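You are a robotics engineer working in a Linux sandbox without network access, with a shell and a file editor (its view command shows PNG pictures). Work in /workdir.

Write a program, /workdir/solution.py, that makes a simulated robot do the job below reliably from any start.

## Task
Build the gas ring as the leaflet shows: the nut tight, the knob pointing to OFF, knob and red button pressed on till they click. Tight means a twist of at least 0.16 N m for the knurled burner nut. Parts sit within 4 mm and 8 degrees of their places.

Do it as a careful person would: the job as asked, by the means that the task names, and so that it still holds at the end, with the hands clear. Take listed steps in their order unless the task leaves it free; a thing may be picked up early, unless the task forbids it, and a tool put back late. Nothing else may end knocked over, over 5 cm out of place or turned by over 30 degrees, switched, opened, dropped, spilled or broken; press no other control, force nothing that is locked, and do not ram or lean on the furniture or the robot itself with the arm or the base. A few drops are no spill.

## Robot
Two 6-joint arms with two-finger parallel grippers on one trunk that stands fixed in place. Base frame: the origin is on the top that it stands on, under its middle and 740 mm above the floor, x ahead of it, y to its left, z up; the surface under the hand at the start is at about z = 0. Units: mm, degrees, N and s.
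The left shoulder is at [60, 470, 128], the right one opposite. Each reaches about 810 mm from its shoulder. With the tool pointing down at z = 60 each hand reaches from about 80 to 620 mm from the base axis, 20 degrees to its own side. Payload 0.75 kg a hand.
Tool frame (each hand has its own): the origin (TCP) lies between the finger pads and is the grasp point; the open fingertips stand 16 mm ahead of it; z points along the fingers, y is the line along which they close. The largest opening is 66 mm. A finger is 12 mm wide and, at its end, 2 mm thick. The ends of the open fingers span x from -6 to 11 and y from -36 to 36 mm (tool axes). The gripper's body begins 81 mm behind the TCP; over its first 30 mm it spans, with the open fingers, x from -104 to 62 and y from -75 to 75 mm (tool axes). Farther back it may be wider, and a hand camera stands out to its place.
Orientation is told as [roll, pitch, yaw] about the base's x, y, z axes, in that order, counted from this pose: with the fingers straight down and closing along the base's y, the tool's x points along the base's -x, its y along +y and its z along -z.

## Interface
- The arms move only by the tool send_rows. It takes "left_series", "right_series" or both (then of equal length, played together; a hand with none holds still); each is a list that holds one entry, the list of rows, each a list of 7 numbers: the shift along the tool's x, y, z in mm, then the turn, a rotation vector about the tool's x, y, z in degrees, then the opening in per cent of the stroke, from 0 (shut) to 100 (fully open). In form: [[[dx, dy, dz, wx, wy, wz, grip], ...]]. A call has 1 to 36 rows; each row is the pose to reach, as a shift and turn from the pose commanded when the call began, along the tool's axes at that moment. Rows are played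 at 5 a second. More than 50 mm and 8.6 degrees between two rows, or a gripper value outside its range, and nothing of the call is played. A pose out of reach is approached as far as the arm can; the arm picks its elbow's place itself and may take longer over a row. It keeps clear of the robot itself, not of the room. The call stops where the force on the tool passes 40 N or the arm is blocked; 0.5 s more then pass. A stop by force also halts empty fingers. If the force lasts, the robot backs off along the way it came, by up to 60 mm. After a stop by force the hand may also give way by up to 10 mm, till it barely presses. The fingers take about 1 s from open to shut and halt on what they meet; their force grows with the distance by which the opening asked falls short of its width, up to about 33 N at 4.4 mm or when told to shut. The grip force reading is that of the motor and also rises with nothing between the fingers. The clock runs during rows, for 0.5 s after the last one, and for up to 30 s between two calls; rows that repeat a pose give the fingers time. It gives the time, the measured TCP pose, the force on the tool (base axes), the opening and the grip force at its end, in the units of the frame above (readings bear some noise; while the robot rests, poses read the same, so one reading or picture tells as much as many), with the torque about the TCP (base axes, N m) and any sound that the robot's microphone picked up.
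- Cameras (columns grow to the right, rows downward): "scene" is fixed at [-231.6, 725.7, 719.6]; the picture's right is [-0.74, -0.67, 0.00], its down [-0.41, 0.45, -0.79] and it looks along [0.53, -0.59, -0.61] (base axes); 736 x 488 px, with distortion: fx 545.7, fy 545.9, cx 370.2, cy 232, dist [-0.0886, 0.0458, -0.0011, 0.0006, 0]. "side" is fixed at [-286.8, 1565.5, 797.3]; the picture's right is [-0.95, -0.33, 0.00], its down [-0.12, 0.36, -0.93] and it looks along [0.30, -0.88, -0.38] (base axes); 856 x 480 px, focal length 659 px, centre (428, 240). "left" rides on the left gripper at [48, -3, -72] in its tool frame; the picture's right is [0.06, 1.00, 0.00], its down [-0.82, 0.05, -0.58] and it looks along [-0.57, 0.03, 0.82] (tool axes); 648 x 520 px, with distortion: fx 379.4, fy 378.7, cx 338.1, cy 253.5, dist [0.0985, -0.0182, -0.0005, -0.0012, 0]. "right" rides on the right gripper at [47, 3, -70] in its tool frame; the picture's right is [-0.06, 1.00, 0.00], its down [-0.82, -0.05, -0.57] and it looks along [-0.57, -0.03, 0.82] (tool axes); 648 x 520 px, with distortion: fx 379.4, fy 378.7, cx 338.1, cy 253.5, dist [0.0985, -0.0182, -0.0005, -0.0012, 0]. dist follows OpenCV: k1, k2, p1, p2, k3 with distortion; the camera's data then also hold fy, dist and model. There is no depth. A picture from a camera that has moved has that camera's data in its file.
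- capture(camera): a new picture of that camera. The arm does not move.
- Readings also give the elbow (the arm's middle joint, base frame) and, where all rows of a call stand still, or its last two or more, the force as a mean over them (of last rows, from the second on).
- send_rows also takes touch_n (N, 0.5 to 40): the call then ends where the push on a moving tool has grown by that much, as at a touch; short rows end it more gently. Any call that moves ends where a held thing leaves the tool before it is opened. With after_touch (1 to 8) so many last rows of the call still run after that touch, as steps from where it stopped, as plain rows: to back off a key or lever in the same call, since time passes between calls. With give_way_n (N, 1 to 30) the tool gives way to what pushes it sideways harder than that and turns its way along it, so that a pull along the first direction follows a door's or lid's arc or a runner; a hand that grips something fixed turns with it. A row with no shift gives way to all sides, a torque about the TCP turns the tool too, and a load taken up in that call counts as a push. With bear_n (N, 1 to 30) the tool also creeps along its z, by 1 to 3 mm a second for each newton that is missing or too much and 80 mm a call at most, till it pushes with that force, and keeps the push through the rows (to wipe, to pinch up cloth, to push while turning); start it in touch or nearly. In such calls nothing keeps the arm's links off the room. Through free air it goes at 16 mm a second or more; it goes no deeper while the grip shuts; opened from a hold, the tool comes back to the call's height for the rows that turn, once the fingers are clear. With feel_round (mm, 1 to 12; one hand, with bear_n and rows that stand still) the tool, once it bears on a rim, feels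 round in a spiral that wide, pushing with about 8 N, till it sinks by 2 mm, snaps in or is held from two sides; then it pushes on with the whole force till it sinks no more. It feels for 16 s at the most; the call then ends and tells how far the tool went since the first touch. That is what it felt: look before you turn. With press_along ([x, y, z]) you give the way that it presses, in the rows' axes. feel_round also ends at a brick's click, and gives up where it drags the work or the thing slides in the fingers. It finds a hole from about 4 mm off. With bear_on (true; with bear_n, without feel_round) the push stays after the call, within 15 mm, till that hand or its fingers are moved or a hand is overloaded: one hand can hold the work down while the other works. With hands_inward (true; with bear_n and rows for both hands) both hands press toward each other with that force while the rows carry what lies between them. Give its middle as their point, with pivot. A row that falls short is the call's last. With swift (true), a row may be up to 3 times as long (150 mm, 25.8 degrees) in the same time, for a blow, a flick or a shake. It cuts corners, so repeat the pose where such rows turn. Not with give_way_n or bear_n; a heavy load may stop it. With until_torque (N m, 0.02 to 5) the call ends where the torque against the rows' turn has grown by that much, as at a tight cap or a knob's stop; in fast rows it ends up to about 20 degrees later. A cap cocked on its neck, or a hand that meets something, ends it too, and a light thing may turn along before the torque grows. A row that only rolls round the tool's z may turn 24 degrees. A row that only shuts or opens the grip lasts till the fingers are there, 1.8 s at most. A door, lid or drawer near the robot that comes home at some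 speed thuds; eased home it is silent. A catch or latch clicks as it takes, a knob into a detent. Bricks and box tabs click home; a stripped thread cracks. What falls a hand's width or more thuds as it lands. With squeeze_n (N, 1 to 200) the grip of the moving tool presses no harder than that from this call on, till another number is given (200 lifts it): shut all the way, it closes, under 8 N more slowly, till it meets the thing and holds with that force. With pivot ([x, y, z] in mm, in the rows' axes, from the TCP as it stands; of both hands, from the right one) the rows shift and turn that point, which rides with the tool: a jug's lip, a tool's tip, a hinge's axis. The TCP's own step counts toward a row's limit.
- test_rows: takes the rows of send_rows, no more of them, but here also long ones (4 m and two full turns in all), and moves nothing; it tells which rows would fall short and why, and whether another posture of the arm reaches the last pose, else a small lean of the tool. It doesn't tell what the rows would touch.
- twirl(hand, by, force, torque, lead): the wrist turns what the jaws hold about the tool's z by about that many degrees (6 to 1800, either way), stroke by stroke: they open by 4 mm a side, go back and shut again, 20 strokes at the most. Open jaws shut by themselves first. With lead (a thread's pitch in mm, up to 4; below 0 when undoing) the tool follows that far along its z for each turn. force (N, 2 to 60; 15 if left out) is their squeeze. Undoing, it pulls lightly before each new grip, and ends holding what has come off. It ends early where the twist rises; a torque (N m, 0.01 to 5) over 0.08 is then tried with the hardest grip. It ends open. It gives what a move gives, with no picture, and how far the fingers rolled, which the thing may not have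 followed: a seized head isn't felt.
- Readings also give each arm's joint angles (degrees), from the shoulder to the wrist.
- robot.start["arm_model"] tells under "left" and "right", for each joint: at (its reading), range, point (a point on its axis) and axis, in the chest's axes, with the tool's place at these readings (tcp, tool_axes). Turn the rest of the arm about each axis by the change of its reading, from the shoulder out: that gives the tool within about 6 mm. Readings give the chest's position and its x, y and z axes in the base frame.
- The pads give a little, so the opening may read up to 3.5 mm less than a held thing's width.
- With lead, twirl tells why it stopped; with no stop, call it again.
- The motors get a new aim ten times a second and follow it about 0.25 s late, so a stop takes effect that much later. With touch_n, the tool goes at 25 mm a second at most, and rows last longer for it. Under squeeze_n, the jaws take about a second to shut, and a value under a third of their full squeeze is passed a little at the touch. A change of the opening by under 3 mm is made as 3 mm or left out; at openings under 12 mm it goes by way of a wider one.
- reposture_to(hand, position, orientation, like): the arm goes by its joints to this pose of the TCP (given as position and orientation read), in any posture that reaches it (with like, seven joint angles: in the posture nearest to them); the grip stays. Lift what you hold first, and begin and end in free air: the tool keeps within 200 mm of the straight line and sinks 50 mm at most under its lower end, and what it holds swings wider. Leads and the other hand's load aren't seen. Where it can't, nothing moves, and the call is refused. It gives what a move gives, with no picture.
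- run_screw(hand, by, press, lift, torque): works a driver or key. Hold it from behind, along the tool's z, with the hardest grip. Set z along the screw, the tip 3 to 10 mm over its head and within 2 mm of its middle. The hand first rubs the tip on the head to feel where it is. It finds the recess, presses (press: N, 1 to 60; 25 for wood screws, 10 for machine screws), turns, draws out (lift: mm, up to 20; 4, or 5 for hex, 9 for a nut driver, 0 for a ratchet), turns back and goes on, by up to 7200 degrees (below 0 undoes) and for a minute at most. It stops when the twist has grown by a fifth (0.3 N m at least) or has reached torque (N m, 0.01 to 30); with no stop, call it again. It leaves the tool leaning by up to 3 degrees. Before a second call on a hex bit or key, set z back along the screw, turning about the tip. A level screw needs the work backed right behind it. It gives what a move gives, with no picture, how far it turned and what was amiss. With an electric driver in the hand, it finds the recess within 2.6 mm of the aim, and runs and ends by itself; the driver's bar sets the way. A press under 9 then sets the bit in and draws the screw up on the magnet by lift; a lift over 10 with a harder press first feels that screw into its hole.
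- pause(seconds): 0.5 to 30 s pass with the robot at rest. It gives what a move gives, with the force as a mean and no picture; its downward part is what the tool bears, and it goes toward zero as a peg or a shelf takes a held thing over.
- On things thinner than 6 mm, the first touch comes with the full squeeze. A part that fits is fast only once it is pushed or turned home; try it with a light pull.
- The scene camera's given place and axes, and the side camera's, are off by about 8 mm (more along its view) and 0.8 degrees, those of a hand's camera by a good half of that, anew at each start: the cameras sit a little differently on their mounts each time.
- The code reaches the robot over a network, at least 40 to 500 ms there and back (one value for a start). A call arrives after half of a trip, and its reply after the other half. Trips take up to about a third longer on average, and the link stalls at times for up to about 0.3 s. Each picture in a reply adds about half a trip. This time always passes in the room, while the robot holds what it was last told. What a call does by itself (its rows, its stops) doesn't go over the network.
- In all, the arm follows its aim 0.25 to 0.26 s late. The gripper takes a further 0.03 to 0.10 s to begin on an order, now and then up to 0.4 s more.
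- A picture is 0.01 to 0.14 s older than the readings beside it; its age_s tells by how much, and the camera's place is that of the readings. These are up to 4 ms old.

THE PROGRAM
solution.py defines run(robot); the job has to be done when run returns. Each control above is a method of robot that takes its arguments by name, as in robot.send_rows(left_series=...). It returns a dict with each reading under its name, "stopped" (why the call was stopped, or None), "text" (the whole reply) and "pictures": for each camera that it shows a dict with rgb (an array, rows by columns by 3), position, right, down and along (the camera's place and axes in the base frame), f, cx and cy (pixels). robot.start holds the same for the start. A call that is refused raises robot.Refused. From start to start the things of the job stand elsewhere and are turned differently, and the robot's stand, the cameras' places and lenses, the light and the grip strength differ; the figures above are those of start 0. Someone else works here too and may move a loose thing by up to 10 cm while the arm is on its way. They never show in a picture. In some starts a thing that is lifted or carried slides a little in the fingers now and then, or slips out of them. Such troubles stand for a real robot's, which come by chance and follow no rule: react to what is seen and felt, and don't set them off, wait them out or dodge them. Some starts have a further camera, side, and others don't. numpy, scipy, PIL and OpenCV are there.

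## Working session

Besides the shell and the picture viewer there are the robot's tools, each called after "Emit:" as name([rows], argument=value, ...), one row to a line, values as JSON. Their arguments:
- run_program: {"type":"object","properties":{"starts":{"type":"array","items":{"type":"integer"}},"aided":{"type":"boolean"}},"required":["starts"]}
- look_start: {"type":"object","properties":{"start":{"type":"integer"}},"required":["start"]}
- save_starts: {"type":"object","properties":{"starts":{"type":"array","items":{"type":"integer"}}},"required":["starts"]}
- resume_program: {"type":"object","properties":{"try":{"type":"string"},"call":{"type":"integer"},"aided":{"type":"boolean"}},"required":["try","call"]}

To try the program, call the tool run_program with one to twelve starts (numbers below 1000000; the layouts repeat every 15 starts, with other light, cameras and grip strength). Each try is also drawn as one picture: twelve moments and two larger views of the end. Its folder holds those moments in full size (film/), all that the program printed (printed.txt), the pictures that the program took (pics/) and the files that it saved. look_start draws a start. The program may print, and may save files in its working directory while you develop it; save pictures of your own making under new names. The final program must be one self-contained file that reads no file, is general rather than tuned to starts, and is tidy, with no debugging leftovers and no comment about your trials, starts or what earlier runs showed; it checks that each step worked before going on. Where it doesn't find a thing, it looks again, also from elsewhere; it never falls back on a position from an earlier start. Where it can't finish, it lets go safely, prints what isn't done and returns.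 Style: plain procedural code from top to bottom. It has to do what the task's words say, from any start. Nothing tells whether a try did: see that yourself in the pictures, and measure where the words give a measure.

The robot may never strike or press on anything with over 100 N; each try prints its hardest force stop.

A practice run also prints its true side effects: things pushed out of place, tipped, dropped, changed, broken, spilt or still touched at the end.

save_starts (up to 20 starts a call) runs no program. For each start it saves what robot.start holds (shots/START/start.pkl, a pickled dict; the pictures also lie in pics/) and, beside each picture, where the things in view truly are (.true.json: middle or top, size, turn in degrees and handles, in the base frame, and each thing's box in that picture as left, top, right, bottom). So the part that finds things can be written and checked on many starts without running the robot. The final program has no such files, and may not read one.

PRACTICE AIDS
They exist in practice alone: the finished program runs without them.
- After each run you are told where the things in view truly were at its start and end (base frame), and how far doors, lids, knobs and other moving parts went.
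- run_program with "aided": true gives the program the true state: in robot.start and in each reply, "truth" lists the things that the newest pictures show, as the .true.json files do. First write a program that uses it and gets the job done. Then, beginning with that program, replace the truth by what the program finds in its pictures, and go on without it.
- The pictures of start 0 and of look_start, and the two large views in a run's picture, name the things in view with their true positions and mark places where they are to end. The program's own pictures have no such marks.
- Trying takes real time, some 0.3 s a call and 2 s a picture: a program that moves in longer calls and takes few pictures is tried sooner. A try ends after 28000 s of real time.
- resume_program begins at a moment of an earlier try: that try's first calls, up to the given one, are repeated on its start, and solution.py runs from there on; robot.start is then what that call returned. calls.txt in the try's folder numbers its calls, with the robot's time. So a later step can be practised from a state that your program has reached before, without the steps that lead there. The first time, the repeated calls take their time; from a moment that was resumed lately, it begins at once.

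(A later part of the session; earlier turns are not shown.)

```bash
cd /workdir; ls; wc -l src/*.py; cat src/1_geometry.py src/2_shapes.py
```

```text
__pycache__
ba.py
build.py
cal.py
core.py
dev.py
eng.py
harness.py
kin.py
mdl.py
mont.py
off.py
old
pics
runs
shots
solution.py
src
start0
sv.py
t1.py
t10.py
t11.py
t12.py
t13.py
t2.py
t3.py
t4.py
t5.py
t6.py
t7.py
t8.py
t9.py
v
   90 src/1_geometry.py
  133 src/2_shapes.py
  129 src/3_arms.py
  248 src/4_vision.py
   79 src/5_room.py
  146 src/6_survey.py
  135 src/7_parts.py
   12 src/9_run.py
  972 total
"""Builds the gas ring as its leaflet shows.

The hand cameras are first calibrated against the stand, the mat and the fingers. Each part is then
found by its colour, measured by fitting its shape to the pictures, picked up, measured again in the
fingers and put in its place. Lengths are in mm, angles in degrees, poses are 4 x 4 matrices.
"""
import itertools
from types import SimpleNamespace

import cv2
import numpy as np
from numpy.linalg import inv, norm
from scipy.optimize import least_squares
from scipy.spatial import cKDTree
from scipy.spatial.transform import Rotation

HANDS = ("left", "right")
job = SimpleNamespace()  # the robot and all that is known about it and the table; filled by begin()


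# ---------------------------------------------------------------- geometry

def pose(shift=(0, 0, 0), turn=(0, 0, 0)):
    """Pose from a shift and a rotation vector."""
    T = np.eye(4)
    T[:3, :3] = cv2.Rodrigues(np.radians(np.array(turn, float)))[0]
    T[:3, 3] = shift
    return T


def yaw(angle, shift=(0, 0, 0)):
    return pose(shift, (0, 0, angle))


def pitch(angle, shift=(0, 0, 0)):
    return pose(shift, (0, angle, 0))


def rise(height):
    return pose((0, 0, height))


def apply(T, points):
    return np.asarray(points, float) @ T[:3, :3].T + T[:3, 3]


def turn_of(T):
    return Rotation.from_matrix(T[:3, :3]).as_rotvec(degrees=True)


def nudge(T, step, about=(0, 0, 0)):
    """T shifted by step[:3] and turned by step[3:] about its own point `about`, along the outer axes."""
    centre = apply(T, about)
    return pose(centre + step[:3], step[3:]) @ pose(-centre) @ T


def step_between(A, B):
    """The step that nudges A into B."""
    return np.r_[B[:3, 3] - A[:3, 3], turn_of(B @ inv(A))]


def angle_between(a, b):
    return np.degrees(np.arctan2(norm(np.cross(a, b)), np.dot(a, b)))


def bearing(v):
    return np.degrees(np.arctan2(v[1], v[0]))


def heading(angle):
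    return np.array([np.cos(np.radians(angle)), np.sin(np.radians(angle)), 0])


def project(lens, points):
    """Pixels of points given in the camera's axes."""
    depth = np.maximum(points[..., 2], 1.0)
    x, y = points[..., 0] / depth, points[..., 1] / depth
    k1, k2, p1, p2 = lens.dist[:4]
    r = np.minimum(x * x + y * y, 2.5)
    gain = 1 + k1 * r + k2 * r * r
    return np.stack([lens.fx * (x * gain + 2 * p1 * x * y + p2 * (r + 2 * x * x)) + lens.cx,
                     lens.fy * (y * gain + p1 * (r + 2 * y * y) + 2 * p2 * x * y) + lens.cy], -1)


def on_plane(lens, camera, pixels, height):
    """Where the rays through these pixels meet a level plane; rays that miss it end far away."""
    matrix = np.array([[lens.fx, 0, lens.cx], [0, lens.fy, lens.cy], [0, 0, 1]])
    flat = cv2.undistortPoints(np.array(pixels, float).reshape(-1, 1, 2), matrix, lens.dist).reshape(-1, 2)
    rays = np.c_[flat, np.ones(len(flat))] @ camera[:3, :3].T
    return camera[:3, 3] + rays * ((height - camera[2, 3]) / np.minimum(rays[:, 2], -1e-3))[:, None]
# ---------------------------------------------------------------- shapes

def circle(radius, corners):
    angles = np.arange(corners) * 2 * np.pi / corners
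    return max(radius, 1e-3) * np.c_[np.cos(angles), np.sin(angles)]


def rectangle(x0, x1, y0, y1):
    return np.array([[x0, y0], [x1, y0], [x1, y1], [x0, y1]], float)


def loft(colour, loops, T=np.eye(4)):
    """A solid through (outline, height) loops: outer walls run upward, inner walls downward."""
    vertices = np.concatenate([np.c_[loop, np.full(len(loop), z)] for loop, z in loops])
    n = len(loops[0][0])
    i, j = np.arange(n), (np.arange(n) + 1) % n
    faces = np.concatenate([np.c_[i, j, j + n, i + n] + k * n for k in range(len(loops) - 1)])
    return colour, apply(T, vertices), faces


def lathe(colour, profile, corners=32, T=np.eye(4)):
    return loft(colour, [(circle(r, corners), z) for r, z in profile], T)


def prism(colour, outline, z0, z1, T=np.eye(4), top=None):
    top = outline if top is None else top
    ends = [loop.mean(0) + (loop - loop.mean(0)) * 1e-4 for loop in (outline, top)]
    return loft(colour, [(ends[0], z0), (outline, z0), (top, z1), (ends[1], z1)], T)


def block(colour, x0, x1, y0, y1, z0, z1, T=np.eye(4)):
    return prism(colour, rectangle(x0, x1, y0, y1), z0, z1, T)


def spot(colour, outline, T):
    """A flat mark that faces along the z of T."""
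    return loft(colour, [(outline, 0), (outline.mean(0) + (outline - outline.mean(0)) * 1e-4, 0)], T)


def surface_points(quads, spacing=4.0):
    points = []
    for a, b, c, d in quads:
        s = np.linspace(0, 1, int(max(norm(b - a), norm(c - d)) / spacing) + 2)[:, None, None]
        t = np.linspace(0, 1, int(max(norm(d - a), norm(c - b)) / spacing) + 2)[None, :, None]
        points.append(((a + (b - a) * s) * (1 - t) + (d + (c - d) * s) * t).reshape(-1, 3))
    points = np.concatenate(points)
    return points[np.unique(np.round(points / spacing), axis=0, return_index=True)[1]]


def shape(*solids):
    """Joins solids into a mesh with its edges and a cloud of points on its surface."""
    starts = np.cumsum([0] + [len(solid[1]) for solid in solids])
    vertices = np.concatenate([solid[1] for solid in solids])
    faces = np.concatenate([solid[2] + start for solid, start in zip(solids, starts)])
    colours = np.array([solid[0] for solid in solids for _ in solid[2]])
    quads = vertices[faces]
    normals = np.cross(quads[:, 2] - quads[:, 0], quads[:, 3] - quads[:, 1])
    normals /= norm(normals, axis=1, keepdims=True) + 1e-12
    owner = {(a, b): k for k, face in enumerate(faces) for a, b in zip(face, np.roll(face, -1))}
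    edges = np.array([(a, b, k, owner.get((b, a), k)) for (a, b), k in owner.items()
                      if norm(vertices[a] - vertices[b]) > 0.05 and (a < b or (b, a) not in owner)])
    flatness = np.where(edges[:, 2] == edges[:, 3], 0, (normals[edges[:, 2]] * normals[edges[:, 3]]).sum(1))
    bent = flatness < 0.99999
    return SimpleNamespace(vertices=vertices, faces=faces, colours=colours, normals=normals, edges=edges[bent],
                           sharp=flatness[bent] < 0.82, cloud=surface_points(quads),
                           painted=np.concatenate([[np.ptp(v[:, 2]) < 1e-6] * len(f) for _, v, f in solids]),
                           centre=(vertices.min(0) + vertices.max(0)) / 2)


SOCKET_ANGLES = (45, 135, 225, 315)
KNOB_SPINDLE, BUTTON_SPINDLE = (-142.0, 0.0), (-142.0, -53.6)
SUPPORT_HOLDERS = [(113, -180 - 58 * k) for k in range(4)]
MAT_TOP = 8.0


def stand_solids():
    """The stand about the foot of its ring's axis, with the valve box toward -x."""
    solids = [lathe("blue", [(98.2, 56.3), (108, 56.3), (108, 72.1), (98.2, 72.1), (98.2, 56.3)], 72),
              lathe("blue", [(22.1, 8), (22.1, 30.2), (0, 30.2)], 24),
              lathe("blue", [(10.1, 15), (10.1, 120)], 16, pitch(-90, (0, 0, 19.8))),
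              block("brass", -8.5, 8.5, -8.5, 8.5, 30.2, 53.1),
              lathe("other", [(2.9, 53.1), (2.9, 70), (0, 70)], 12),
              block("other", -162.5, -114.7, -76.6, 36.8, 0, 33.2),
              lathe("brass", [(5.3, 36.8), (5.3, 69.9), (0, 69.9)], 12, pose((-138.1, 0, 18), (-90, 0, 0)))]
    wall, hole = rectangle(107.9, 138.4, -9.7, 9.7), rectangle(112.8, 133.8, -4.95, 4.95)
    for angle in SOCKET_ANGLES:
        solids += [loft("blue", [(wall, 58.6), (wall, 80), (hole, 80), (hole, 58.6)], yaw(angle)),
                   block("blue", 104.7, 137.5, -9.6, 9.6, 0, 56.3, yaw(angle)),
                   block("blue", 15, 105.7, -6.6, 6.6, 9.2, 18.5, yaw(angle))]
    for x, y in (KNOB_SPINDLE, BUTTON_SPINDLE):
        solids += [lathe("brass", [(8.1, 33.2), (8.1, 37.1), (0, 37.1)], 6, pose((x, y, 0))),
                   lathe("brass", [(2.8, 37.1), (2.8, 46.2), (0, 46.2)], 12, pose((x, y, 0)))]
    return solids


def cross_solids():
    tip = [38.3 * heading(0) + 13 * heading(a) for a in np.linspace(-90, 90, 11)]
    fillet = [(21, 21, 0) + 8 * heading(a) for a in np.linspace(-90, -180, 5)]
    outline = np.concatenate([apply(yaw(a), tip + fillet) for a in range(0, 360, 90)])[:, :2]
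    square = 9.5 * outline / np.abs(outline).max(1, keepdims=True)
    body = loft("rust", [(outline, 0), (outline, 20), (square, 20), (square, 0), (outline, 0)])
    return [body] + [spot("black", circle(8.5, 24), yaw(a) @ pose((38, 0, 20.05))) for a in range(0, 360, 90)]


def finger_solids(width, base=False):
    """The fingers at an opening, in the tool's axes, with or without their bulky bases."""
    solids = []
    for side in (1, -1):
        def section(x0, x1, y0, y1):
            return rectangle(x0, x1, *sorted((side * (width / 2 + y0), side * (width / 2 + y1))))
        solids.append(prism("black", section(-19.4, 18.1, 5, 25.8), -34, 16, top=section(-1.35, 8.6, 0, 2)))
        if base:
            solids.append(prism("black", section(-21, 36, 8, 42), -42, -35))
    return solids


BORE = spot("black", circle(3, 12), pitch(180, (0, 0, -0.05)))
STAND = shape(*stand_solids())
MAT = shape(block("mat", -150, 150, -400, 400, -MAT_TOP, 0))
RING = shape(lathe("steel", [(56, 0), (90, 0), (96, 24), (104, 24), (104, 26), (94, 26), (88, 3), (59, 3), (59, 20),
                             (56, 20), (56, 0)], 72))
CROSS = shape(*cross_solids())
NUT = shape(lathe("brass", [(3.2, 2.5), (14.3, 2.5), (14.0, 16), (3.2, 16), (3.2, 2.5)]),
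            lathe("brass", [(3.2, 2.5), (3.2, 0), (8, 0), (8, 2.5)], 16))
HEAD = shape(lathe("grey", [(7.6, 14.2), (15.3, 14.2), (15.35, 27.2), (14.5, 29.6), (12.6, 31.8), (9.3, 33.7), (0, 34)]),
             lathe("black", [(0, 0), (7.6, 0), (7.6, 14.2)], 24))
SUPPORT = shape(block("black", -10, 10, -4.1, 4.1, 0, 25.5),
                prism("black", np.array([[-75.2, 35.5], [-10, 25.5], [10, 25.5], [10, 44], [-75.2, 44]]), -4.1, 4.1,
                      pose(turn=(90, 0, 0))))
KNOB = shape(lathe("white", [(0, 0), (15.4, 0), (14.8, 13.3), (0, 13.3)]),
             block("white", -15, 15, -5.5, 5.5, 13.3, 26.1),
             spot("red", rectangle(0.4, 13.4, -1.5, 1.5), pose((0, 0, 26.4))), BORE)
BUTTON = shape(lathe("red", [(0, 0), (9.3, 0), (8.9, 18.6), (0, 18.6)]), BORE)
```

```bash
cd /workdir; cat src/3_arms.py src/4_vision.py
```

```text
# ---------------------------------------------------------------- arms

SHOULDER = {"left": np.array([60.0, 470, 128]), "right": np.array([60.0, -470, 128])}
UPPER_ARM, FOREARM, WRIST_TO_TCP = (60.0, 0, 300), 300.0, 199.7
JOINT_LOW, JOINT_HIGH = np.array([-165, -98, 26, -150, 10, -168]), np.array([165, 66, 172, 150, 121, 168])
FRICTION_PLAY = np.array([0.17, 0.75, 0.45, 0.15, 0.2, 0.2])  # how far each joint trails its command
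FINGERS_DOWN = pitch(180)
STROKE = 66.0


def side_of(hand):
    return 1 if hand == "left" else -1


def forward(hand, q):
    elbow = yaw(q[0], SHOULDER[hand]) @ pitch(q[1]) @ pitch(q[2], UPPER_ARM)
    return elbow @ yaw(q[3], (0, 0, FOREARM)) @ pitch(q[4]) @ yaw(q[5]) @ rise(WRIST_TO_TCP)


def joints_for(hand, T):
    """Joint angles for one tool pose or a stack of them; beyond its reach the elbow is stretched."""
    wrist = T[..., :3, 3] - T[..., :3, 2] * WRIST_TO_TCP - SHOULDER[hand]
    upper, crook = norm(UPPER_ARM), np.arctan2(UPPER_ARM[0], UPPER_ARM[2])
    waist = np.arctan2(wrist[..., 1], wrist[..., 0])
    bend = np.arccos(np.clip(((wrist ** 2).sum(-1) - upper ** 2 - FOREARM ** 2) / (2 * upper * FOREARM), -1, 1))
    lean = (np.arctan2(norm(wrist[..., :2], axis=-1), wrist[..., 2])
            - np.arctan2(FOREARM * np.sin(bend), upper + FOREARM * np.cos(bend)))
    forearm = Rotation.from_euler("ZY", np.stack([waist, lean + bend], -1)).as_matrix()
    M = forearm.swapaxes(-1, -2) @ T[..., :3, :3]
    return np.degrees(np.stack([waist, lean - crook, bend + crook, np.arctan2(M[..., 1, 2], M[..., 0, 2]),
                                np.arccos(np.clip(M[..., 2, 2], -1, 1)), np.arctan2(M[..., 2, 1], -M[..., 2, 0])], -1))


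def joint_room(hand, T):
    """Degrees left to the nearest joint limit at true tool poses; below zero they are out of reach."""
    q = joints_for(hand, T) - job.arms[hand].offsets
    return np.minimum(q - JOINT_LOW, JOINT_HIGH - q).min(-1)


def tool(hand):
    """Where the tool truly is."""
    arm = job.arms[hand]
    return forward(hand, arm.joints + arm.offsets)


def take_readings(reply):
    for hand, arm in job.arms.items():
        arm.read = pose(reply[hand + "_position"])
        arm.read[:3, :3] = Rotation.from_euler("xyz", reply[hand + "_orientation"], degrees=True).as_matrix()
        arm.read = arm.read @ FINGERS_DOWN
        arm.joints = joints_for(hand, arm.read)
        arm.width = reply[hand + "_grip_width"]
        arm.force = np.array(reply[hand + "_wrist_force"])
    return reply


def send(hand, commands, opening=None, **options):
    """Plays commanded joint angles as rows. Returns the reply, with `done` if all of them were played."""
    arm = job.arms[hand]
    arm.opening = arm.opening if opening is None else float(np.clip(opening, 0, STROKE))
    for first in range(0, len(commands), 18):
        chunk = commands[first:first + 18]
        origin = inv(forward(hand, arm.command))
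        steps = [origin @ forward(hand, q) for q in chunk]
        rows = [[*map(float, S[:3, 3]), *map(float, turn_of(S)), 100 * arm.opening / STROKE] for S in steps]
        reply = take_readings(job.robot.send_rows(**{hand + "_series": [rows]}, **options))
        reply["done"] = not reply["stopped"] and "out of reach" not in reply["text"]
        arm.command = chunk[-1] if reply["done"] else arm.joints
        if not reply["done"]:
            break
    return reply


def follow(hand, path, opening=None, lead=1.0, **options):
    """Moves through true joint angles. Each joint is commanded ahead by its play, the way it is to turn."""
    arm = job.arms[hand]
    lag = arm.command - arm.joints
    commands, last = [], arm.joints
    for q in np.array(path) - arm.offsets:
        way = np.clip((q - last) / 0.02, -1, 1)
        ahead = np.sign(way) * np.maximum(lead * arm.play, np.minimum(lag * np.sign(way), 1.5 * arm.play))
        lag = lag + np.abs(way) * (ahead - lag)
        commands.append(q + lag)
        last = q
    return send(hand, commands + commands[-1:], opening, **options)


def line(hand, start, end, pace):
    """Joint angles along a straight line, at most `pace` mm apart."""
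    step = step_between(start, end)
    count = int(max(norm(step[:3]) / pace, norm(step[3:]) / 6)) + 1
    return [joints_for(hand, nudge(start, step * (k + 1) / count)) for k in range(count)]


def move(hand, T, pace=20, opening=None, **options):
    return follow(hand, line(hand, tool(hand), T, pace), opening, **options)


def settle(hand, T, within=0.4, point=(0, 0, 0)):
    """Moves to T and corrects until a point of the tool is there."""
    for attempt in range(6):
        if norm(apply(tool(hand), point) - apply(T, point)) < within and norm(step_between(tool(hand), T)[3:]) < 0.5:
            return True
        if not move(hand, T, 10, lead=0.85)["done"]:
            return False
    return norm(apply(tool(hand), point) - apply(T, point)) < 4 * within


def grip(hand, opening, **options):
    """Opens or shuts the fingers and returns the width that they reach."""
    send(hand, [job.arms[hand].command] * 3, opening, **options)
    return job.arms[hand].width


def swing(hand, start, end, height):
    """Tool poses along a move by the joints that rises to at least `height` between its ends."""
    q0, q1 = joints_for(hand, start), joints_for(hand, end)
    count = 2
    while True:
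        even = np.linspace(0, 1, count + 1)
        shares = (even + even ** 2 * (3 - 2 * even)) / 2
        poses = np.array([forward(hand, q0 + (q1 - q0) * share) for share in shares])
        ramps = np.minimum(start[2, 3] + 700 * shares, end[2, 3] + 700 * (1 - shares))
        poses[:, 2, 3] = np.maximum(poses[:, 2, 3], np.minimum(ramps, height))
        steps = np.array([step_between(A, B) for A, B in zip(poses, poses[1:])])
        excess = max(norm(steps[:, :3], axis=1).max() / 32, norm(steps[:, 3:], axis=1).max() / 6.5)
        if excess <= 1:
            return poses[1:]
        count = int(count * excess) + 1
# ---------------------------------------------------------------- pictures

# A tone is (warmth, greenness, brightness), counted from the mat's own tone. Each colour is a few clusters of tones,
# given by their mean and their spread.
COLOURS = {
    "mat": [(0.0, 0.0, 0.1, 0.04, 0.015, 0.45), (0.05, 0.01, -0.5, 0.07, 0.025, 0.5)],
    "wood": [(0.24, -0.1, 0.85, 0.12, 0.03, 0.17), (0.38, -0.125, 0.45, 0.09, 0.02, 0.22),
             (0.5, -0.1, 0.2, 0.07, 0.02, 0.25), (0.62, -0.09, -0.15, 0.08, 0.02, 0.3),
             (0.8, -0.06, -0.7, 0.12, 0.03, 0.4)],
    "blue": [(-0.53, -0.1, -0.2, 0.12, 0.025, 0.45), (-0.69, -0.07, -0.4, 0.08, 0.02, 0.35),
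             (-0.65, -0.02, -0.9, 0.24, 0.03, 0.5)],
    "grey": [(-0.09, -0.13, -0.25, 0.06, 0.015, 0.45), (0.05, -0.125, -0.9, 0.11, 0.022, 0.5)],
    "black": [(-0.09, -0.17, -0.9, 0.06, 0.02, 0.55), (0.03, -0.15, -1.3, 0.1, 0.04, 0.4),
              (0.05, -0.17, -2.0, 0.2, 0.04, 0.5)],
    "rust": [(0.25, -0.16, -0.45, 0.08, 0.015, 0.4), (0.26, -0.15, -1.1, 0.1, 0.025, 0.5)],
    "brass": [(0.8, 0.16, 0.3, 0.2, 0.05, 0.4), (1.2, 0.22, -0.3, 0.15, 0.04, 0.4), (1.35, 0.32, -0.9, 0.37, 0.12, 0.5)],
    "red": [(0.6, -0.37, 0.0, 0.28, 0.07, 0.7), (1.05, -0.58, -0.2, 0.21, 0.08, 0.4),
            (1.47, -0.7, -0.5, 0.2, 0.05, 0.4), (1.5, -0.54, -1.1, 0.26, 0.08, 0.5)],
    "white": [(0.01, -0.13, 0.7, 0.09, 0.02, 0.25), (0.15, -0.115, 0.25, 0.1, 0.015, 0.4)],
    "steel": [(0.01, -0.14, 0.3, 0.08, 0.02, 0.5), (0.2, -0.12, -0.35, 0.11, 0.02, 0.5)],
}
GROUNDS = ("mat", "wood", "blue")
TONE_LOW, TONE_STEP, TONE_COUNT = np.array([-1.5, -0.8, -2.6]), np.array([0.03, 0.015, 0.15]), (128, 96, 26)


def colour_tables():
    """For each colour and each cell of the tone space, how surely that tone shows the colour; the last entry
    stands for burnt-out pixels."""
    cells = TONE_LOW + TONE_STEP * (np.indices(TONE_COUNT).reshape(3, -1).T + 0.5)
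    density = {colour: sum(np.exp(-0.5 * np.square((cells - c[:3]) / c[3:]).sum(1)) / np.prod(c[3:])
                           for c in clusters) / len(clusters) for colour, clusters in COLOURS.items()}
    weight = {colour: 1 if colour in GROUNDS else 0.1 for colour in COLOURS}
    total = sum(weight[colour] * density[colour] for colour in COLOURS) + 0.3
    burnt_out = {"white": 0.5, "wood": 0.6, "steel": 0.5}
    return {colour: np.float32(np.r_[own / (total + (1 - weight[colour]) * own), burnt_out.get(colour, 0)])
            for colour, own in density.items()}


COLOUR_TABLES = colour_tables()


def tones_of(rgb):
    red, green, blue = cv2.split(np.log(cv2.GaussianBlur(rgb.astype(np.float32), (0, 0), 1.0) + 4))
    return cv2.merge([red - blue, green - (red + blue) / 2, (red + green + blue) / 3])


def mat_tone(tones):
    """The colour of the mat in a picture, or None if little of it shows."""
    sample = tones[::3, ::3].reshape(-1, 3)
    green = sample[(np.abs(sample[:, 0] - 0.1) < 0.25) & (np.abs(sample[:, 1] - 0.17) < 0.07) & (sample[:, 2] > 3.5)]
    return np.median(green, axis=0) if len(green) > 0.04 * len(sample) else None


def tone_cells(tones):
    cells = np.moveaxis(((tones - TONE_LOW) / TONE_STEP).astype(np.int32), -1, 0)
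    return np.ravel_multi_index(cells, TONE_COUNT, mode="clip").astype(np.int32)


def camera_of(shot):
    arm = job.arms[shot.hand]
    return forward(shot.hand, shot.joints + arm.offsets) @ arm.mount


def finger_mask(shot):
    mask = np.zeros(shot.image.shape[:2], np.uint8)
    to_camera = inv(job.arms[shot.hand].mount)
    for _, vertices, faces in finger_solids(shot.width, base=True):
        pixels = project(shot.lens, apply(to_camera, surface_points(vertices[faces], 8)))
        cv2.fillConvexPoly(mask, cv2.convexHull(np.clip(pixels, -3000, 3000).astype(np.int32)), 1)
    return cv2.dilate(mask, np.ones((7, 7), np.uint8)) > 0


def look(hand):
    arm = job.arms[hand]
    picture = job.robot.capture(camera=hand)["pictures"][hand]
    lens = SimpleNamespace(fx=picture["f"], fy=picture.get("fy", picture["f"]), cx=picture["cx"], cy=picture["cy"],
                           dist=np.array(picture.get("dist", np.zeros(5)), float))
    if arm.mount is None:
        given = pose(picture["position"])
        given[:3, :3] = Rotation.from_matrix(np.c_[picture["right"], picture["down"], picture["along"]]).as_matrix()
        arm.mount = arm.given_mount = inv(arm.read) @ given
    tones = tones_of(picture["rgb"])
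    tone = mat_tone(tones)
    if tone is not None:
        arm.tones.append(tone)
    shot = SimpleNamespace(hand=hand, lens=lens, joints=arm.joints, width=arm.width,
                           image=cv2.GaussianBlur(picture["rgb"], (0, 0), 0.6),
                           cells=tone_cells(tones - np.median(arm.tones or [(0.08, 0.16, 4.7)], axis=0)))
    shot.cells[shot.image.min(2) > 225] = -1
    shot.blocked = finger_mask(shot)
    return shot


def likeness(shot, colour):
    """For each pixel, from 0 to 1, how surely it shows this colour."""
    return COLOUR_TABLES[colour][shot.cells]


def in_picture(shot, points):
    """Which points, given in the camera's axes, lie in the picture and not behind the fingers."""
    pixels = np.round(project(shot.lens, points)).astype(int)
    size = np.array(shot.blocked.shape[::-1])
    inside = (pixels > 3).all(1) & (pixels < size - 4).all(1) & (norm(points[:, :2], axis=1) < 1.3 * points[:, 2])
    inside[inside] = ~shot.blocked[pixels[inside, 1], pixels[inside, 0]]
    return inside


def hidden(mesh, M, points):
    """Which points lie behind a mesh; M and the points are in the camera's axes."""
    quads, normals = apply(M, mesh.vertices)[mesh.faces], mesh.normals @ M[:3, :3].T
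    distance = (quads[:, 0] * normals).sum(1)
    facing = (distance < 0) & (quads[:, :, 2].min(1) > 5)
    quads, normals, distance = quads[facing], normals[facing], distance[facing]
    ranges = norm(points, axis=1)
    rays = points / ranges[:, None]
    through = np.ones((len(points), len(quads)), bool)
    for k in range(4):
        through &= rays @ np.cross(quads[:, k], quads[:, (k + 1) % 4]).T <= 1e-9
    i, j = np.nonzero(through)
    behind = np.zeros(len(points), bool)
    behind[i[distance[j] / np.minimum((rays[i] * normals[j]).sum(1), -1e-9) < ranges[i] - 0.6]] = True
    return behind


def visible_edges(shot, mesh, M, screens=()):
    """Points along the edges of a mesh that show in the shot, with their pixels and outward normals."""
    vertices = apply(M, mesh.vertices)
    front = (vertices[mesh.faces[:, 0]] * (mesh.normals @ M[:3, :3].T)).sum(1) < 0
    a, b, face, twin = mesh.edges.T
    rim = front[face] != front[twin]
    shown = np.nonzero((rim | mesh.sharp & front[face]) & (np.maximum(vertices[a, 2], vertices[b, 2]) > 15))[0]
    ranges = np.maximum(norm(vertices[a[shown]] + vertices[b[shown]], axis=1) / 2, 40)
    lengths = norm(vertices[a[shown]] - vertices[b[shown]], axis=1) * shot.lens.fx / ranges
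    ends = np.r_[0, np.cumsum(lengths)]
    along = np.arange(0.5, ends[-1], np.clip(ends[-1] / 900, 2.5, 7))
    k = np.searchsorted(ends, along) - 1
    edge, share = shown[k], (along - ends[k]) / lengths[k]
    runs = mesh.vertices[b[edge]] - mesh.vertices[a[edge]]
    points = mesh.vertices[a[edge]] + runs * share[:, None]
    keep = in_picture(shot, apply(M, points))
    for screen, S in [(mesh, M), *screens]:
        keep[keep] = ~hidden(screen, S, apply(M, points[keep]))
    edge, points, runs = edge[keep], points[keep], runs[keep]
    pixels = project(shot.lens, apply(M, points))
    runs = project(shot.lens, apply(M, points + 0.1 * runs / norm(runs, axis=1, keepdims=True))) - pixels
    runs *= (np.where(front[face[edge]], 1, -1) / (norm(runs, axis=1) + 1e-9))[:, None]
    return SimpleNamespace(points=points, pixels=pixels, normals=np.c_[-runs[:, 1], runs[:, 0]], rim=rim[edge],
                           colours=mesh.colours[np.where(front[face[edge]], face[edge], twin[edge])])


def slopes(image, edges, reach):
    """How an image changes along the normals of edge points, at each half pixel within reach."""
    offsets = np.arange(-reach - 1.5, reach + 1.6, 0.5)
    total = 0
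    for side in (-1.5, 0, 1.5):
        centres = edges.pixels + side * edges.normals[:, ::-1] * (1, -1)
        grid = (centres[:, None] + edges.normals[:, None] * offsets[:, None]).astype(np.float32)
        total = total + np.float32(cv2.remap(image, grid, None, cv2.INTER_LINEAR, borderMode=cv2.BORDER_REPLICATE))
    return offsets[2:-2], (total[:, 4:] + total[:, 3:-1] - total[:, 1:-3] - total[:, :-4]) / 6


def match_edges(shot, mesh, M, reach, screens=()):
    """Finds the picture's edge near each edge point. A long reach takes only rims, by their colour."""
    edges = visible_edges(shot, mesh, M, screens)
    edges.found, edges.offsets = np.zeros(len(edges.points), bool), np.zeros(len(edges.points))
    if len(edges.points) == 0:
        return edges
    offsets, change = slopes(shot.image, edges, reach)
    strength = norm(change, axis=2)
    if reach > 6:
        strength[:] = 0
        for colour in set(edges.colours[edges.rim]) & set(COLOURS):
            own = edges.rim & (edges.colours == colour)
            strength[own] = -30 * slopes(likeness(shot, colour), edges, reach)[1][own]
    before, middle, after = strength[:, :-2], strength[:, 1:-1], strength[:, 2:]
    peaks = np.where((middle >= before) & (middle > after) & (middle > 4), middle, 0)
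    best = (np.sqrt(peaks) * np.exp(-(offsets[1:-1] / reach) ** 2)).argmax(1)
    before, middle, after, peak = (v[np.arange(len(best)), best] for v in (before, middle, after, peaks))
    edges.found = peak > 0
    edges.offsets = offsets[1:-1][best] + 0.25 * (before - after) / np.minimum(before - 2 * middle + after, -1e-6)
    return edges


def fit(terms, spread, reaches, start=None):
    """Fits meshes to pictures. Each term is (shot, mesh, place, screens): place(x) gives the mesh's pose in the
    camera's axes for the unknowns x, which are expected within `spread` of zero. Returns x and, for each term,
    the share of its edge points that meet an edge of the picture, and their number."""
    spread = np.array(spread, float)
    x = np.zeros(len(spread)) if start is None else np.array(start, float)
    for reach in reaches:
        rows, misses, weights, agreement = [], [], [], []
        for shot, mesh, place, screens in terms:
            M = place(x)
            edges = match_edges(shot, mesh, M, reach, screens)
            agreement.append((np.sum(edges.found & (np.abs(edges.offsets) < 1.2)) / max(len(edges.found), 1),
                              len(edges.found)))
            points, pixels, normals = (v[edges.found] for v in (edges.points, edges.pixels, edges.normals))
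            moved = np.array([apply(place(x + step), points) for step in 0.01 * np.eye(len(x))])
            rows.append(((project(shot.lens, moved) - pixels) * normals).sum(2).T / 0.01)
            misses.append(edges.offsets[edges.found])
            weights.append(np.full(len(points), min(0.4, 60 / max(len(points), 1)) * (3 / max(reach, 3))))
        rows, misses, weights = np.concatenate(rows), np.concatenate(misses), np.concatenate(weights)
        step = np.zeros(len(x))
        for scale in np.array([1, 0.5, 0.3, 0.25, 0.25, 0.25]) * reach:
            weighted = rows.T * (weights / (1 + ((rows @ step - misses) / scale) ** 2))
            step = np.linalg.solve(weighted @ rows + np.diag(spread ** -2), weighted @ misses - x / spread ** 2)
        x = x + step
    return x, np.array(agreement)


def match_colours(shot, mesh, T, span):
    """Slides the mesh's coloured silhouette over the picture by up to `span` pixels. Returns the pixel of its
    centre where it fits best, the area in square mm that speaks for it less that against it, and its whole area."""
    M = inv(camera_of(shot)) @ T
    vertices, centre = apply(M, mesh.vertices), apply(M, mesh.centre)
    pixels = np.clip(project(shot.lens, vertices), -300, np.array(shot.blocked.shape[::-1]) + 300)
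    corner = np.floor(pixels.min(0)).astype(int)
    size = (np.ceil((pixels.max(0) - corner) / 2) + 1).astype(int)
    names, labels = np.unique(mesh.colours, return_inverse=True)
    quads, canvas = vertices[mesh.faces], np.zeros(size[::-1], np.uint8)
    front = np.nonzero((quads[:, 0] * (mesh.normals @ M[:3, :3].T)).sum(1) < 0)[0]
    polygons = np.round((pixels - corner) * 8).astype(np.int32)[mesh.faces]
    for k in front[np.argsort(-norm(quads[front].mean(1), axis=1) + 100 * mesh.painted[front])]:
        cv2.fillConvexPoly(canvas, polygons[k], int(labels[k]) + 1, shift=4)
    wanted = [corner[k] - span + 2 * np.arange(size[k] + span) for k in (1, 0)]
    window = np.ix_(*(np.clip(wanted[k], 0, shot.blocked.shape[k] - 1) for k in (0, 1)))
    shown = ~shot.blocked[window] & (window[0] == wanted[0][:, None]) & (window[1] == wanted[1])
    votes = sum(cv2.matchTemplate((2 * COLOUR_TABLES[colour][shot.cells[window]] - 1) * shown,
                                  np.float32(canvas == label + 1), cv2.TM_CCORR)
                for label, colour in enumerate(names) if colour in COLOURS)
    shift = 2 * np.array(np.unravel_index(votes.argmax(), votes.shape))[::-1] - span
    cell = (2 * centre[2] / shot.lens.fx) ** 2
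    return project(shot.lens, centre) + shift, votes.max() * cell, np.count_nonzero(canvas) * cell


def slide_to_colours(shots, mesh, T, span, height_spread=1.0):
    """T shifted to where the shots show the mesh's colours, and how much of them it covers."""
    centre = apply(T, mesh.centre)
    normal = np.diag([1e-4, 1e-4, height_spread ** -2])
    target, total = normal @ centre, 0
    for shot in shots:
        camera = camera_of(shot)
        reach = int(span * shot.lens.fx / norm(centre - camera[:3, 3]) / 2) * 2
        pixel, votes, area = match_colours(shot, mesh, T, reach)
        ray = on_plane(shot.lens, camera, pixel, 0)[0] - camera[:3, 3]
        across = (np.eye(3) - np.outer(ray, ray) / ray.dot(ray)) * np.clip(votes / area, 0.01, 1) ** 2
        normal, target, total = normal + across, target + across @ camera[:3, 3], total + votes
    return pose(np.linalg.solve(normal, target) - centre) @ T, total / len(shots)
```

```bash
cd /workdir; cat src/5_room.py src/6_survey.py
```

```text
# ---------------------------------------------------------------- keeping clear

class Unfinished(Exception):
    """The job cannot go on."""


def column(x, y, radius, height):
    return shape(lathe("other", [(radius, 0), (radius, height), (0, height)], 24, pose((x, y, 0)))).cloud[::5]


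ROBOT = np.concatenate([column(0, 0, 50, 450)] + [column(x, y, 95, 25) for x, y, _ in SHOULDER.values()]
                       + [column(x, y, 65, 150) for x, y, _ in SHOULDER.values()])
BODY_CORNERS = np.array(list(itertools.product((-104, 66), (-75, 75), (-81, -200))), float)


def obstacles(but=None):
    """Points on everything that stands on the table, but for one part."""
    clouds = [ROBOT, *job.scenery]
    clouds += [apply(job.stand, STAND.cloud)] if job.stand is not None else []
    clouds += [apply(part.pose, part.kind.mesh.cloud) for part in job.parts if part is not but and not part.held]
    return np.concatenate(clouds)


def clearance(T, opening, cloud, floor=MAT_TOP):
    """About how far the hand at pose T stays from the cloud's points and from the table, up to 40 mm."""
    x, y, z = apply(inv(T), cloud[np.abs(cloud - apply(T, (0, 0, -80))).max(1) < 210]).T
    y, back = np.abs(y), np.clip((16 - z) / 50, 0, 1)
    half = opening / 2
    finger = np.maximum.reduce([z - 16, -36 - z, 0.93 * (-1.4 - 18 * back - x), x - 8.6 - 9.5 * back,
                                half + 5 * back - y, 0.9 * (y - half - 2 - 24 * back)])
    base = np.maximum.reduce([z + 34, -81 - z, -21 - x, x - 36, y - half - 42])
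    camera = np.maximum.reduce([z + 58, -110 - z, 30 - x, x - 70, y - 25])
    body = np.maximum.reduce([z + 81, -200 - z, -104 - x, x - 62, y - 75])
    tips = [(a, b, 16) for a in (-1.4, 8.6) for b in (-half - 2, half + 2)]
    lowest = apply(T, np.r_[BODY_CORNERS, tips, [(70, 0, -58)]])[:, 2].min() - floor
    return min(np.minimum.reduce([finger, base, camera, body]).min(initial=40), lowest)


def way_to(hand, T):
    """Tool poses along the lowest way to T that keeps the hand and its load clear of everything, or None."""
    arm, start, cloud = job.arms[hand], tool(hand), obstacles()
    tree = cKDTree(cloud) if arm.load else None

    def room(P):
        gap = clearance(P, arm.opening, cloud)
        if arm.load:
            carried = apply(P @ arm.grasp, arm.load.kind.mesh.cloud[::4])
            gap = min(gap, tree.query(carried, distance_upper_bound=40)[0].min(), carried[:, 2].min() - MAT_TOP)
        return gap

    needed = min(15, room(start) - 2, room(T) - 2)
    lowest = min(start[2, 3], T[2, 3])
    for height in np.arange(lowest, max(lowest + 1, 300), 25):
        poses = swing(hand, start, T, height)
        if joint_room(hand, poses).min() > -4 and all(room(P) >= needed for P in poses):
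            return poses
    return None


def home(hand):
    return yaw(-15 * side_of(hand), (300, side_of(hand) * 480, 240)) @ FINGERS_DOWN


def go(hand, T):
    """Takes the hand to T, by way of a high pose on its own side if there is no straight way."""
    for stop in (None, home(hand)):
        if stop is not None and (poses := way_to(hand, stop)) is not None:
            follow(hand, joints_for(hand, poses))
        if (poses := way_to(hand, T)) is not None:
            return follow(hand, joints_for(hand, poses))["done"]
    return False


def travel(hand, T):
    """Like go, after the other hand has made room."""
    other = HANDS[1 - HANDS.index(hand)]
    if norm(tool(other)[:3, 3] - home(other)[:3, 3]) > 40 and not go(other, home(other)):
        raise Unfinished(f"the {other} hand cannot make room")
    return go(hand, T)
# ---------------------------------------------------------------- calibration and survey

GRID = np.stack(np.meshgrid(np.arange(-150, 700, 3.0), np.arange(-680, 680, 3.0), indexing="ij"), -1)
SIGHT_LINE = pose((48, 0, -72)) @ pitch(-18)  # from the hand camera past the fingertips, in the tool's axes
ARM_SPREAD = [2.5, 1.2, 1.2, 4, 2.5, 4] + [4, 4, 8, 0.5, 0.5, 0.5]  # joint offsets, then the camera's seat
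CALIBRATION_SPREAD = np.array(ARM_SPREAD * 2 + [1e4] * 6)
STAND_VIEWS = [(0, 300, -10, 22), (0, 280, 45, 25), (-110, 230, 60, 18), (-120, 190, 0, 18), (-80, 240, -60, 18),
               (0, 280, -50, 22), (0, 290, 0, 48)]  # (x on the stand, distance, bearing, slant)
TABLE_VIEWS = [(330, 200, 390, 0, 15), (450, 370, 400, 0, 15), (250, 430, 400, 0, 10), (110, 310, 390, 20, 8),
               (150, 170, 380, 0, 12)]  # (x, y on the hand's own side, distance, bearing, slant)


def viewpoint(hand, target, distance, turn=0.0, slant=18.0):
    """The tool pose whose camera looks at the target from a distance, slanted away from the shoulder."""
    facing = yaw(bearing(target - SHOULDER[hand]) + turn, target) @ pitch(-slant) @ FINGERS_DOWN
    return facing @ rise(-distance) @ inv(SIGHT_LINE)


def view(hand, target, distance, turn=0.0, slant=18.0):
    """Takes a picture of the target from the nearest viewpoint that can be reached, or returns None."""
    choices = itertools.product((0, 10, 20, -10, 30), (0, 25, -25, 50, -50), (0, -30, 40))
    for more_slant, more_turn, farther in sorted(choices, key=lambda c: norm(np.array(c) / (10, 25, 30))):
        T = viewpoint(hand, np.array(target, float), distance + farther, turn + more_turn, slant + more_slant)
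        if joint_room(hand, T) > 0 and clearance(T, job.arms[hand].opening, obstacles()) > 15 and travel(hand, T):
            return look(hand)
    return None


def top_view(shots, colour, height):
    """A map over GRID of how surely the level plane at that height has the colour; NaN where no shot sees it."""
    points = np.concatenate([GRID, np.full(GRID.shape[:2] + (1,), height)], -1).reshape(-1, 3)
    total, weights = np.zeros(len(points)), np.zeros(len(points))
    for shot in shots:
        local = apply(inv(camera_of(shot)), points)
        seen = in_picture(shot, local)
        column, row = np.round(project(shot.lens, local[seen])).astype(int).T
        weight = (300 / norm(local[seen], axis=1)) ** 4
        total[seen] += weight * likeness(shot, colour)[row, column]
        weights[seen] += weight
    return np.where(weights > 0.02, total / (weights + 1e-9), np.nan).reshape(GRID.shape[:2])


def patches(mask, join=1):
    """The connected patches of a mask over GRID as arrays of points, largest first."""
    count, labels = cv2.connectedComponents(cv2.dilate(np.uint8(mask), np.ones((join, join), np.uint8)))
    return sorted((GRID[mask & (labels == k)] for k in range(1, count)), key=len, reverse=True)


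def sight_stand(shot, guesses):
    """The stand's pose in the camera's axes, searched around the guesses, or None."""
    T = max((slide_to_colours([shot], STAND, guess, 70) for guess in guesses), key=lambda found: found[1])[0]
    to_camera = inv(camera_of(shot))
    best = (0.55, None)
    for turn in (0, 4, -4):
        def place(x):
            return to_camera @ nudge(T @ yaw(turn), x, (0, 0, 50))
        x, agreement = fit([(shot, STAND, place, ())], [15, 15, 15, 5, 5, 5], (24, 16, 12, 8, 8, 5, 4, 3, 3))
        if agreement[0, 0] > best[0] and agreement[0, 1] > 150:
            best = (agreement[0, 0], place(x))
        if best[0] > 0.72:
            break
    return best[1]


def find_stand(hand):
    """Looks over the table until the stand is found. Returns the shot and the stand's pose in its camera's axes."""
    for x, y, turn in [(290, 30, 0), (290, 30, 30), (300, 200, 0), (420, 50, 0), (170, 50, 0), (300, -120, 0)]:
        shot = view(hand, (x, side_of(hand) * y, 60), 380, side_of(hand) * turn, 25)
        blue = patches(top_view([shot], "blue", 60) > 0.5, 3) if shot else []
        if blue and len(blue[0]) > 500:
            centre = np.r_[cv2.minEnclosingCircle(np.float32(blue[0]))[0], MAT_TOP]
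            M = sight_stand(shot, [yaw(angle, centre) for angle in range(0, 360, 10)])
            if M is not None:
                return shot, M
    raise Unfinished("the stand was not found")


def adopt(x):
    """Takes x as the calibration: both arms' errors, then the places of the stand and the mat."""
    for arm, errors in zip(job.arms.values(), x[:24].reshape(2, 12)):
        arm.offsets, arm.mount = errors[:6], arm.given_mount @ pose(errors[6:9], errors[9:])
    job.stand, job.mat = (yaw(angle, (px, py, MAT_TOP)) for px, py, angle in x[24:].reshape(2, 3))
    job.calibration = x


def calibrate_roughly(sightings):
    """Makes the calibration agree with the stand's poses as the cameras saw them."""
    def misses(x):
        adopt(x)
        steps = [step_between(M @ rise(150), inv(camera_of(shot)) @ job.stand @ rise(150)) for shot, M in sightings]
        return np.r_[np.ravel(np.array(steps) / (0.7, 0.7, 0.7, 0.2, 0.2, 0.2)), x / CALIBRATION_SPREAD]
    adopt(least_squares(misses, job.calibration, loss="soft_l1", f_scale=2, max_nfev=12,
                        x_scale=np.minimum(CALIBRATION_SPREAD, 5)).x)


def calibrate_finely(shots):
    """Makes the calibration agree with the edges of the stand, the mat and the fingers in all shots."""
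    green = np.concatenate([patch for patch in patches(top_view(shots, "mat", MAT_TOP) > 0.6) if len(patch) > 300])
    middle, size, angle = cv2.minAreaRect(np.float32(green))
    x = np.r_[job.calibration[:27], middle, (angle + (0 if size[0] < size[1] else 90) + 90) % 180 - 90]
    adopt(x)

    def placing(shot, name):
        def place(step):
            adopt(x + step)
            return inv(camera_of(shot)) @ getattr(job, name) if name else inv(job.arms[shot.hand].mount)
        return place

    terms = [(shot, STAND, placing(shot, "stand"), ()) for shot in shots]
    terms += [(shot, MAT, placing(shot, "mat"), [(STAND, inv(camera_of(shot)) @ job.stand)]) for shot in shots]
    for hand in HANDS:
        for shot in [shot for shot in shots if shot.hand == hand][:3]:
            bare = SimpleNamespace(**{**vars(shot), "blocked": np.zeros_like(shot.blocked)})
            terms.append((bare, shape(*finger_solids(shot.width)), placing(shot, None), ()))
    step, agreement = fit(terms, CALIBRATION_SPREAD, (20, 10, 6, 4, 3, 2))
    adopt(x + step)
    return agreement


def survey(hand):
    shots = [view(hand, (x, side_of(hand) * y, 10), distance, side_of(hand) * turn, slant)
             for x, y, distance, turn, slant in TABLE_VIEWS]
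    return [shot for shot in shots if shot]


def calibrate():
    """Finds the errors of the arms' readings and of the cameras' seats, and where the stand and the mat are."""
    sightings, shots = [], []
    for hand in HANDS:
        sightings.append(find_stand(hand))
        if len(sightings) == 1:
            first = camera_of(sightings[0][0]) @ sightings[0][1]
            adopt(np.r_[np.zeros(24), first[:2, 3], bearing(first[:3, 0]), np.zeros(3)])
        calibrate_roughly(sightings)
        for along, distance, turn, slant in STAND_VIEWS:
            shot = view(hand, apply(job.stand, (along, 0, 45)), distance, side_of(hand) * turn, slant)
            M = sight_stand(shot, [job.stand]) if shot else None
            if M is not None:
                sightings.append((shot, M))
                calibrate_roughly(sightings)
        if sum(shot.hand == hand for shot, _ in sightings) < 4:
            raise Unfinished(f"the {hand} camera could not be calibrated")
        shots += survey(hand)
    shots += [shot for shot, _ in sightings]
    calibrate_finely(shots)
    return shots
```

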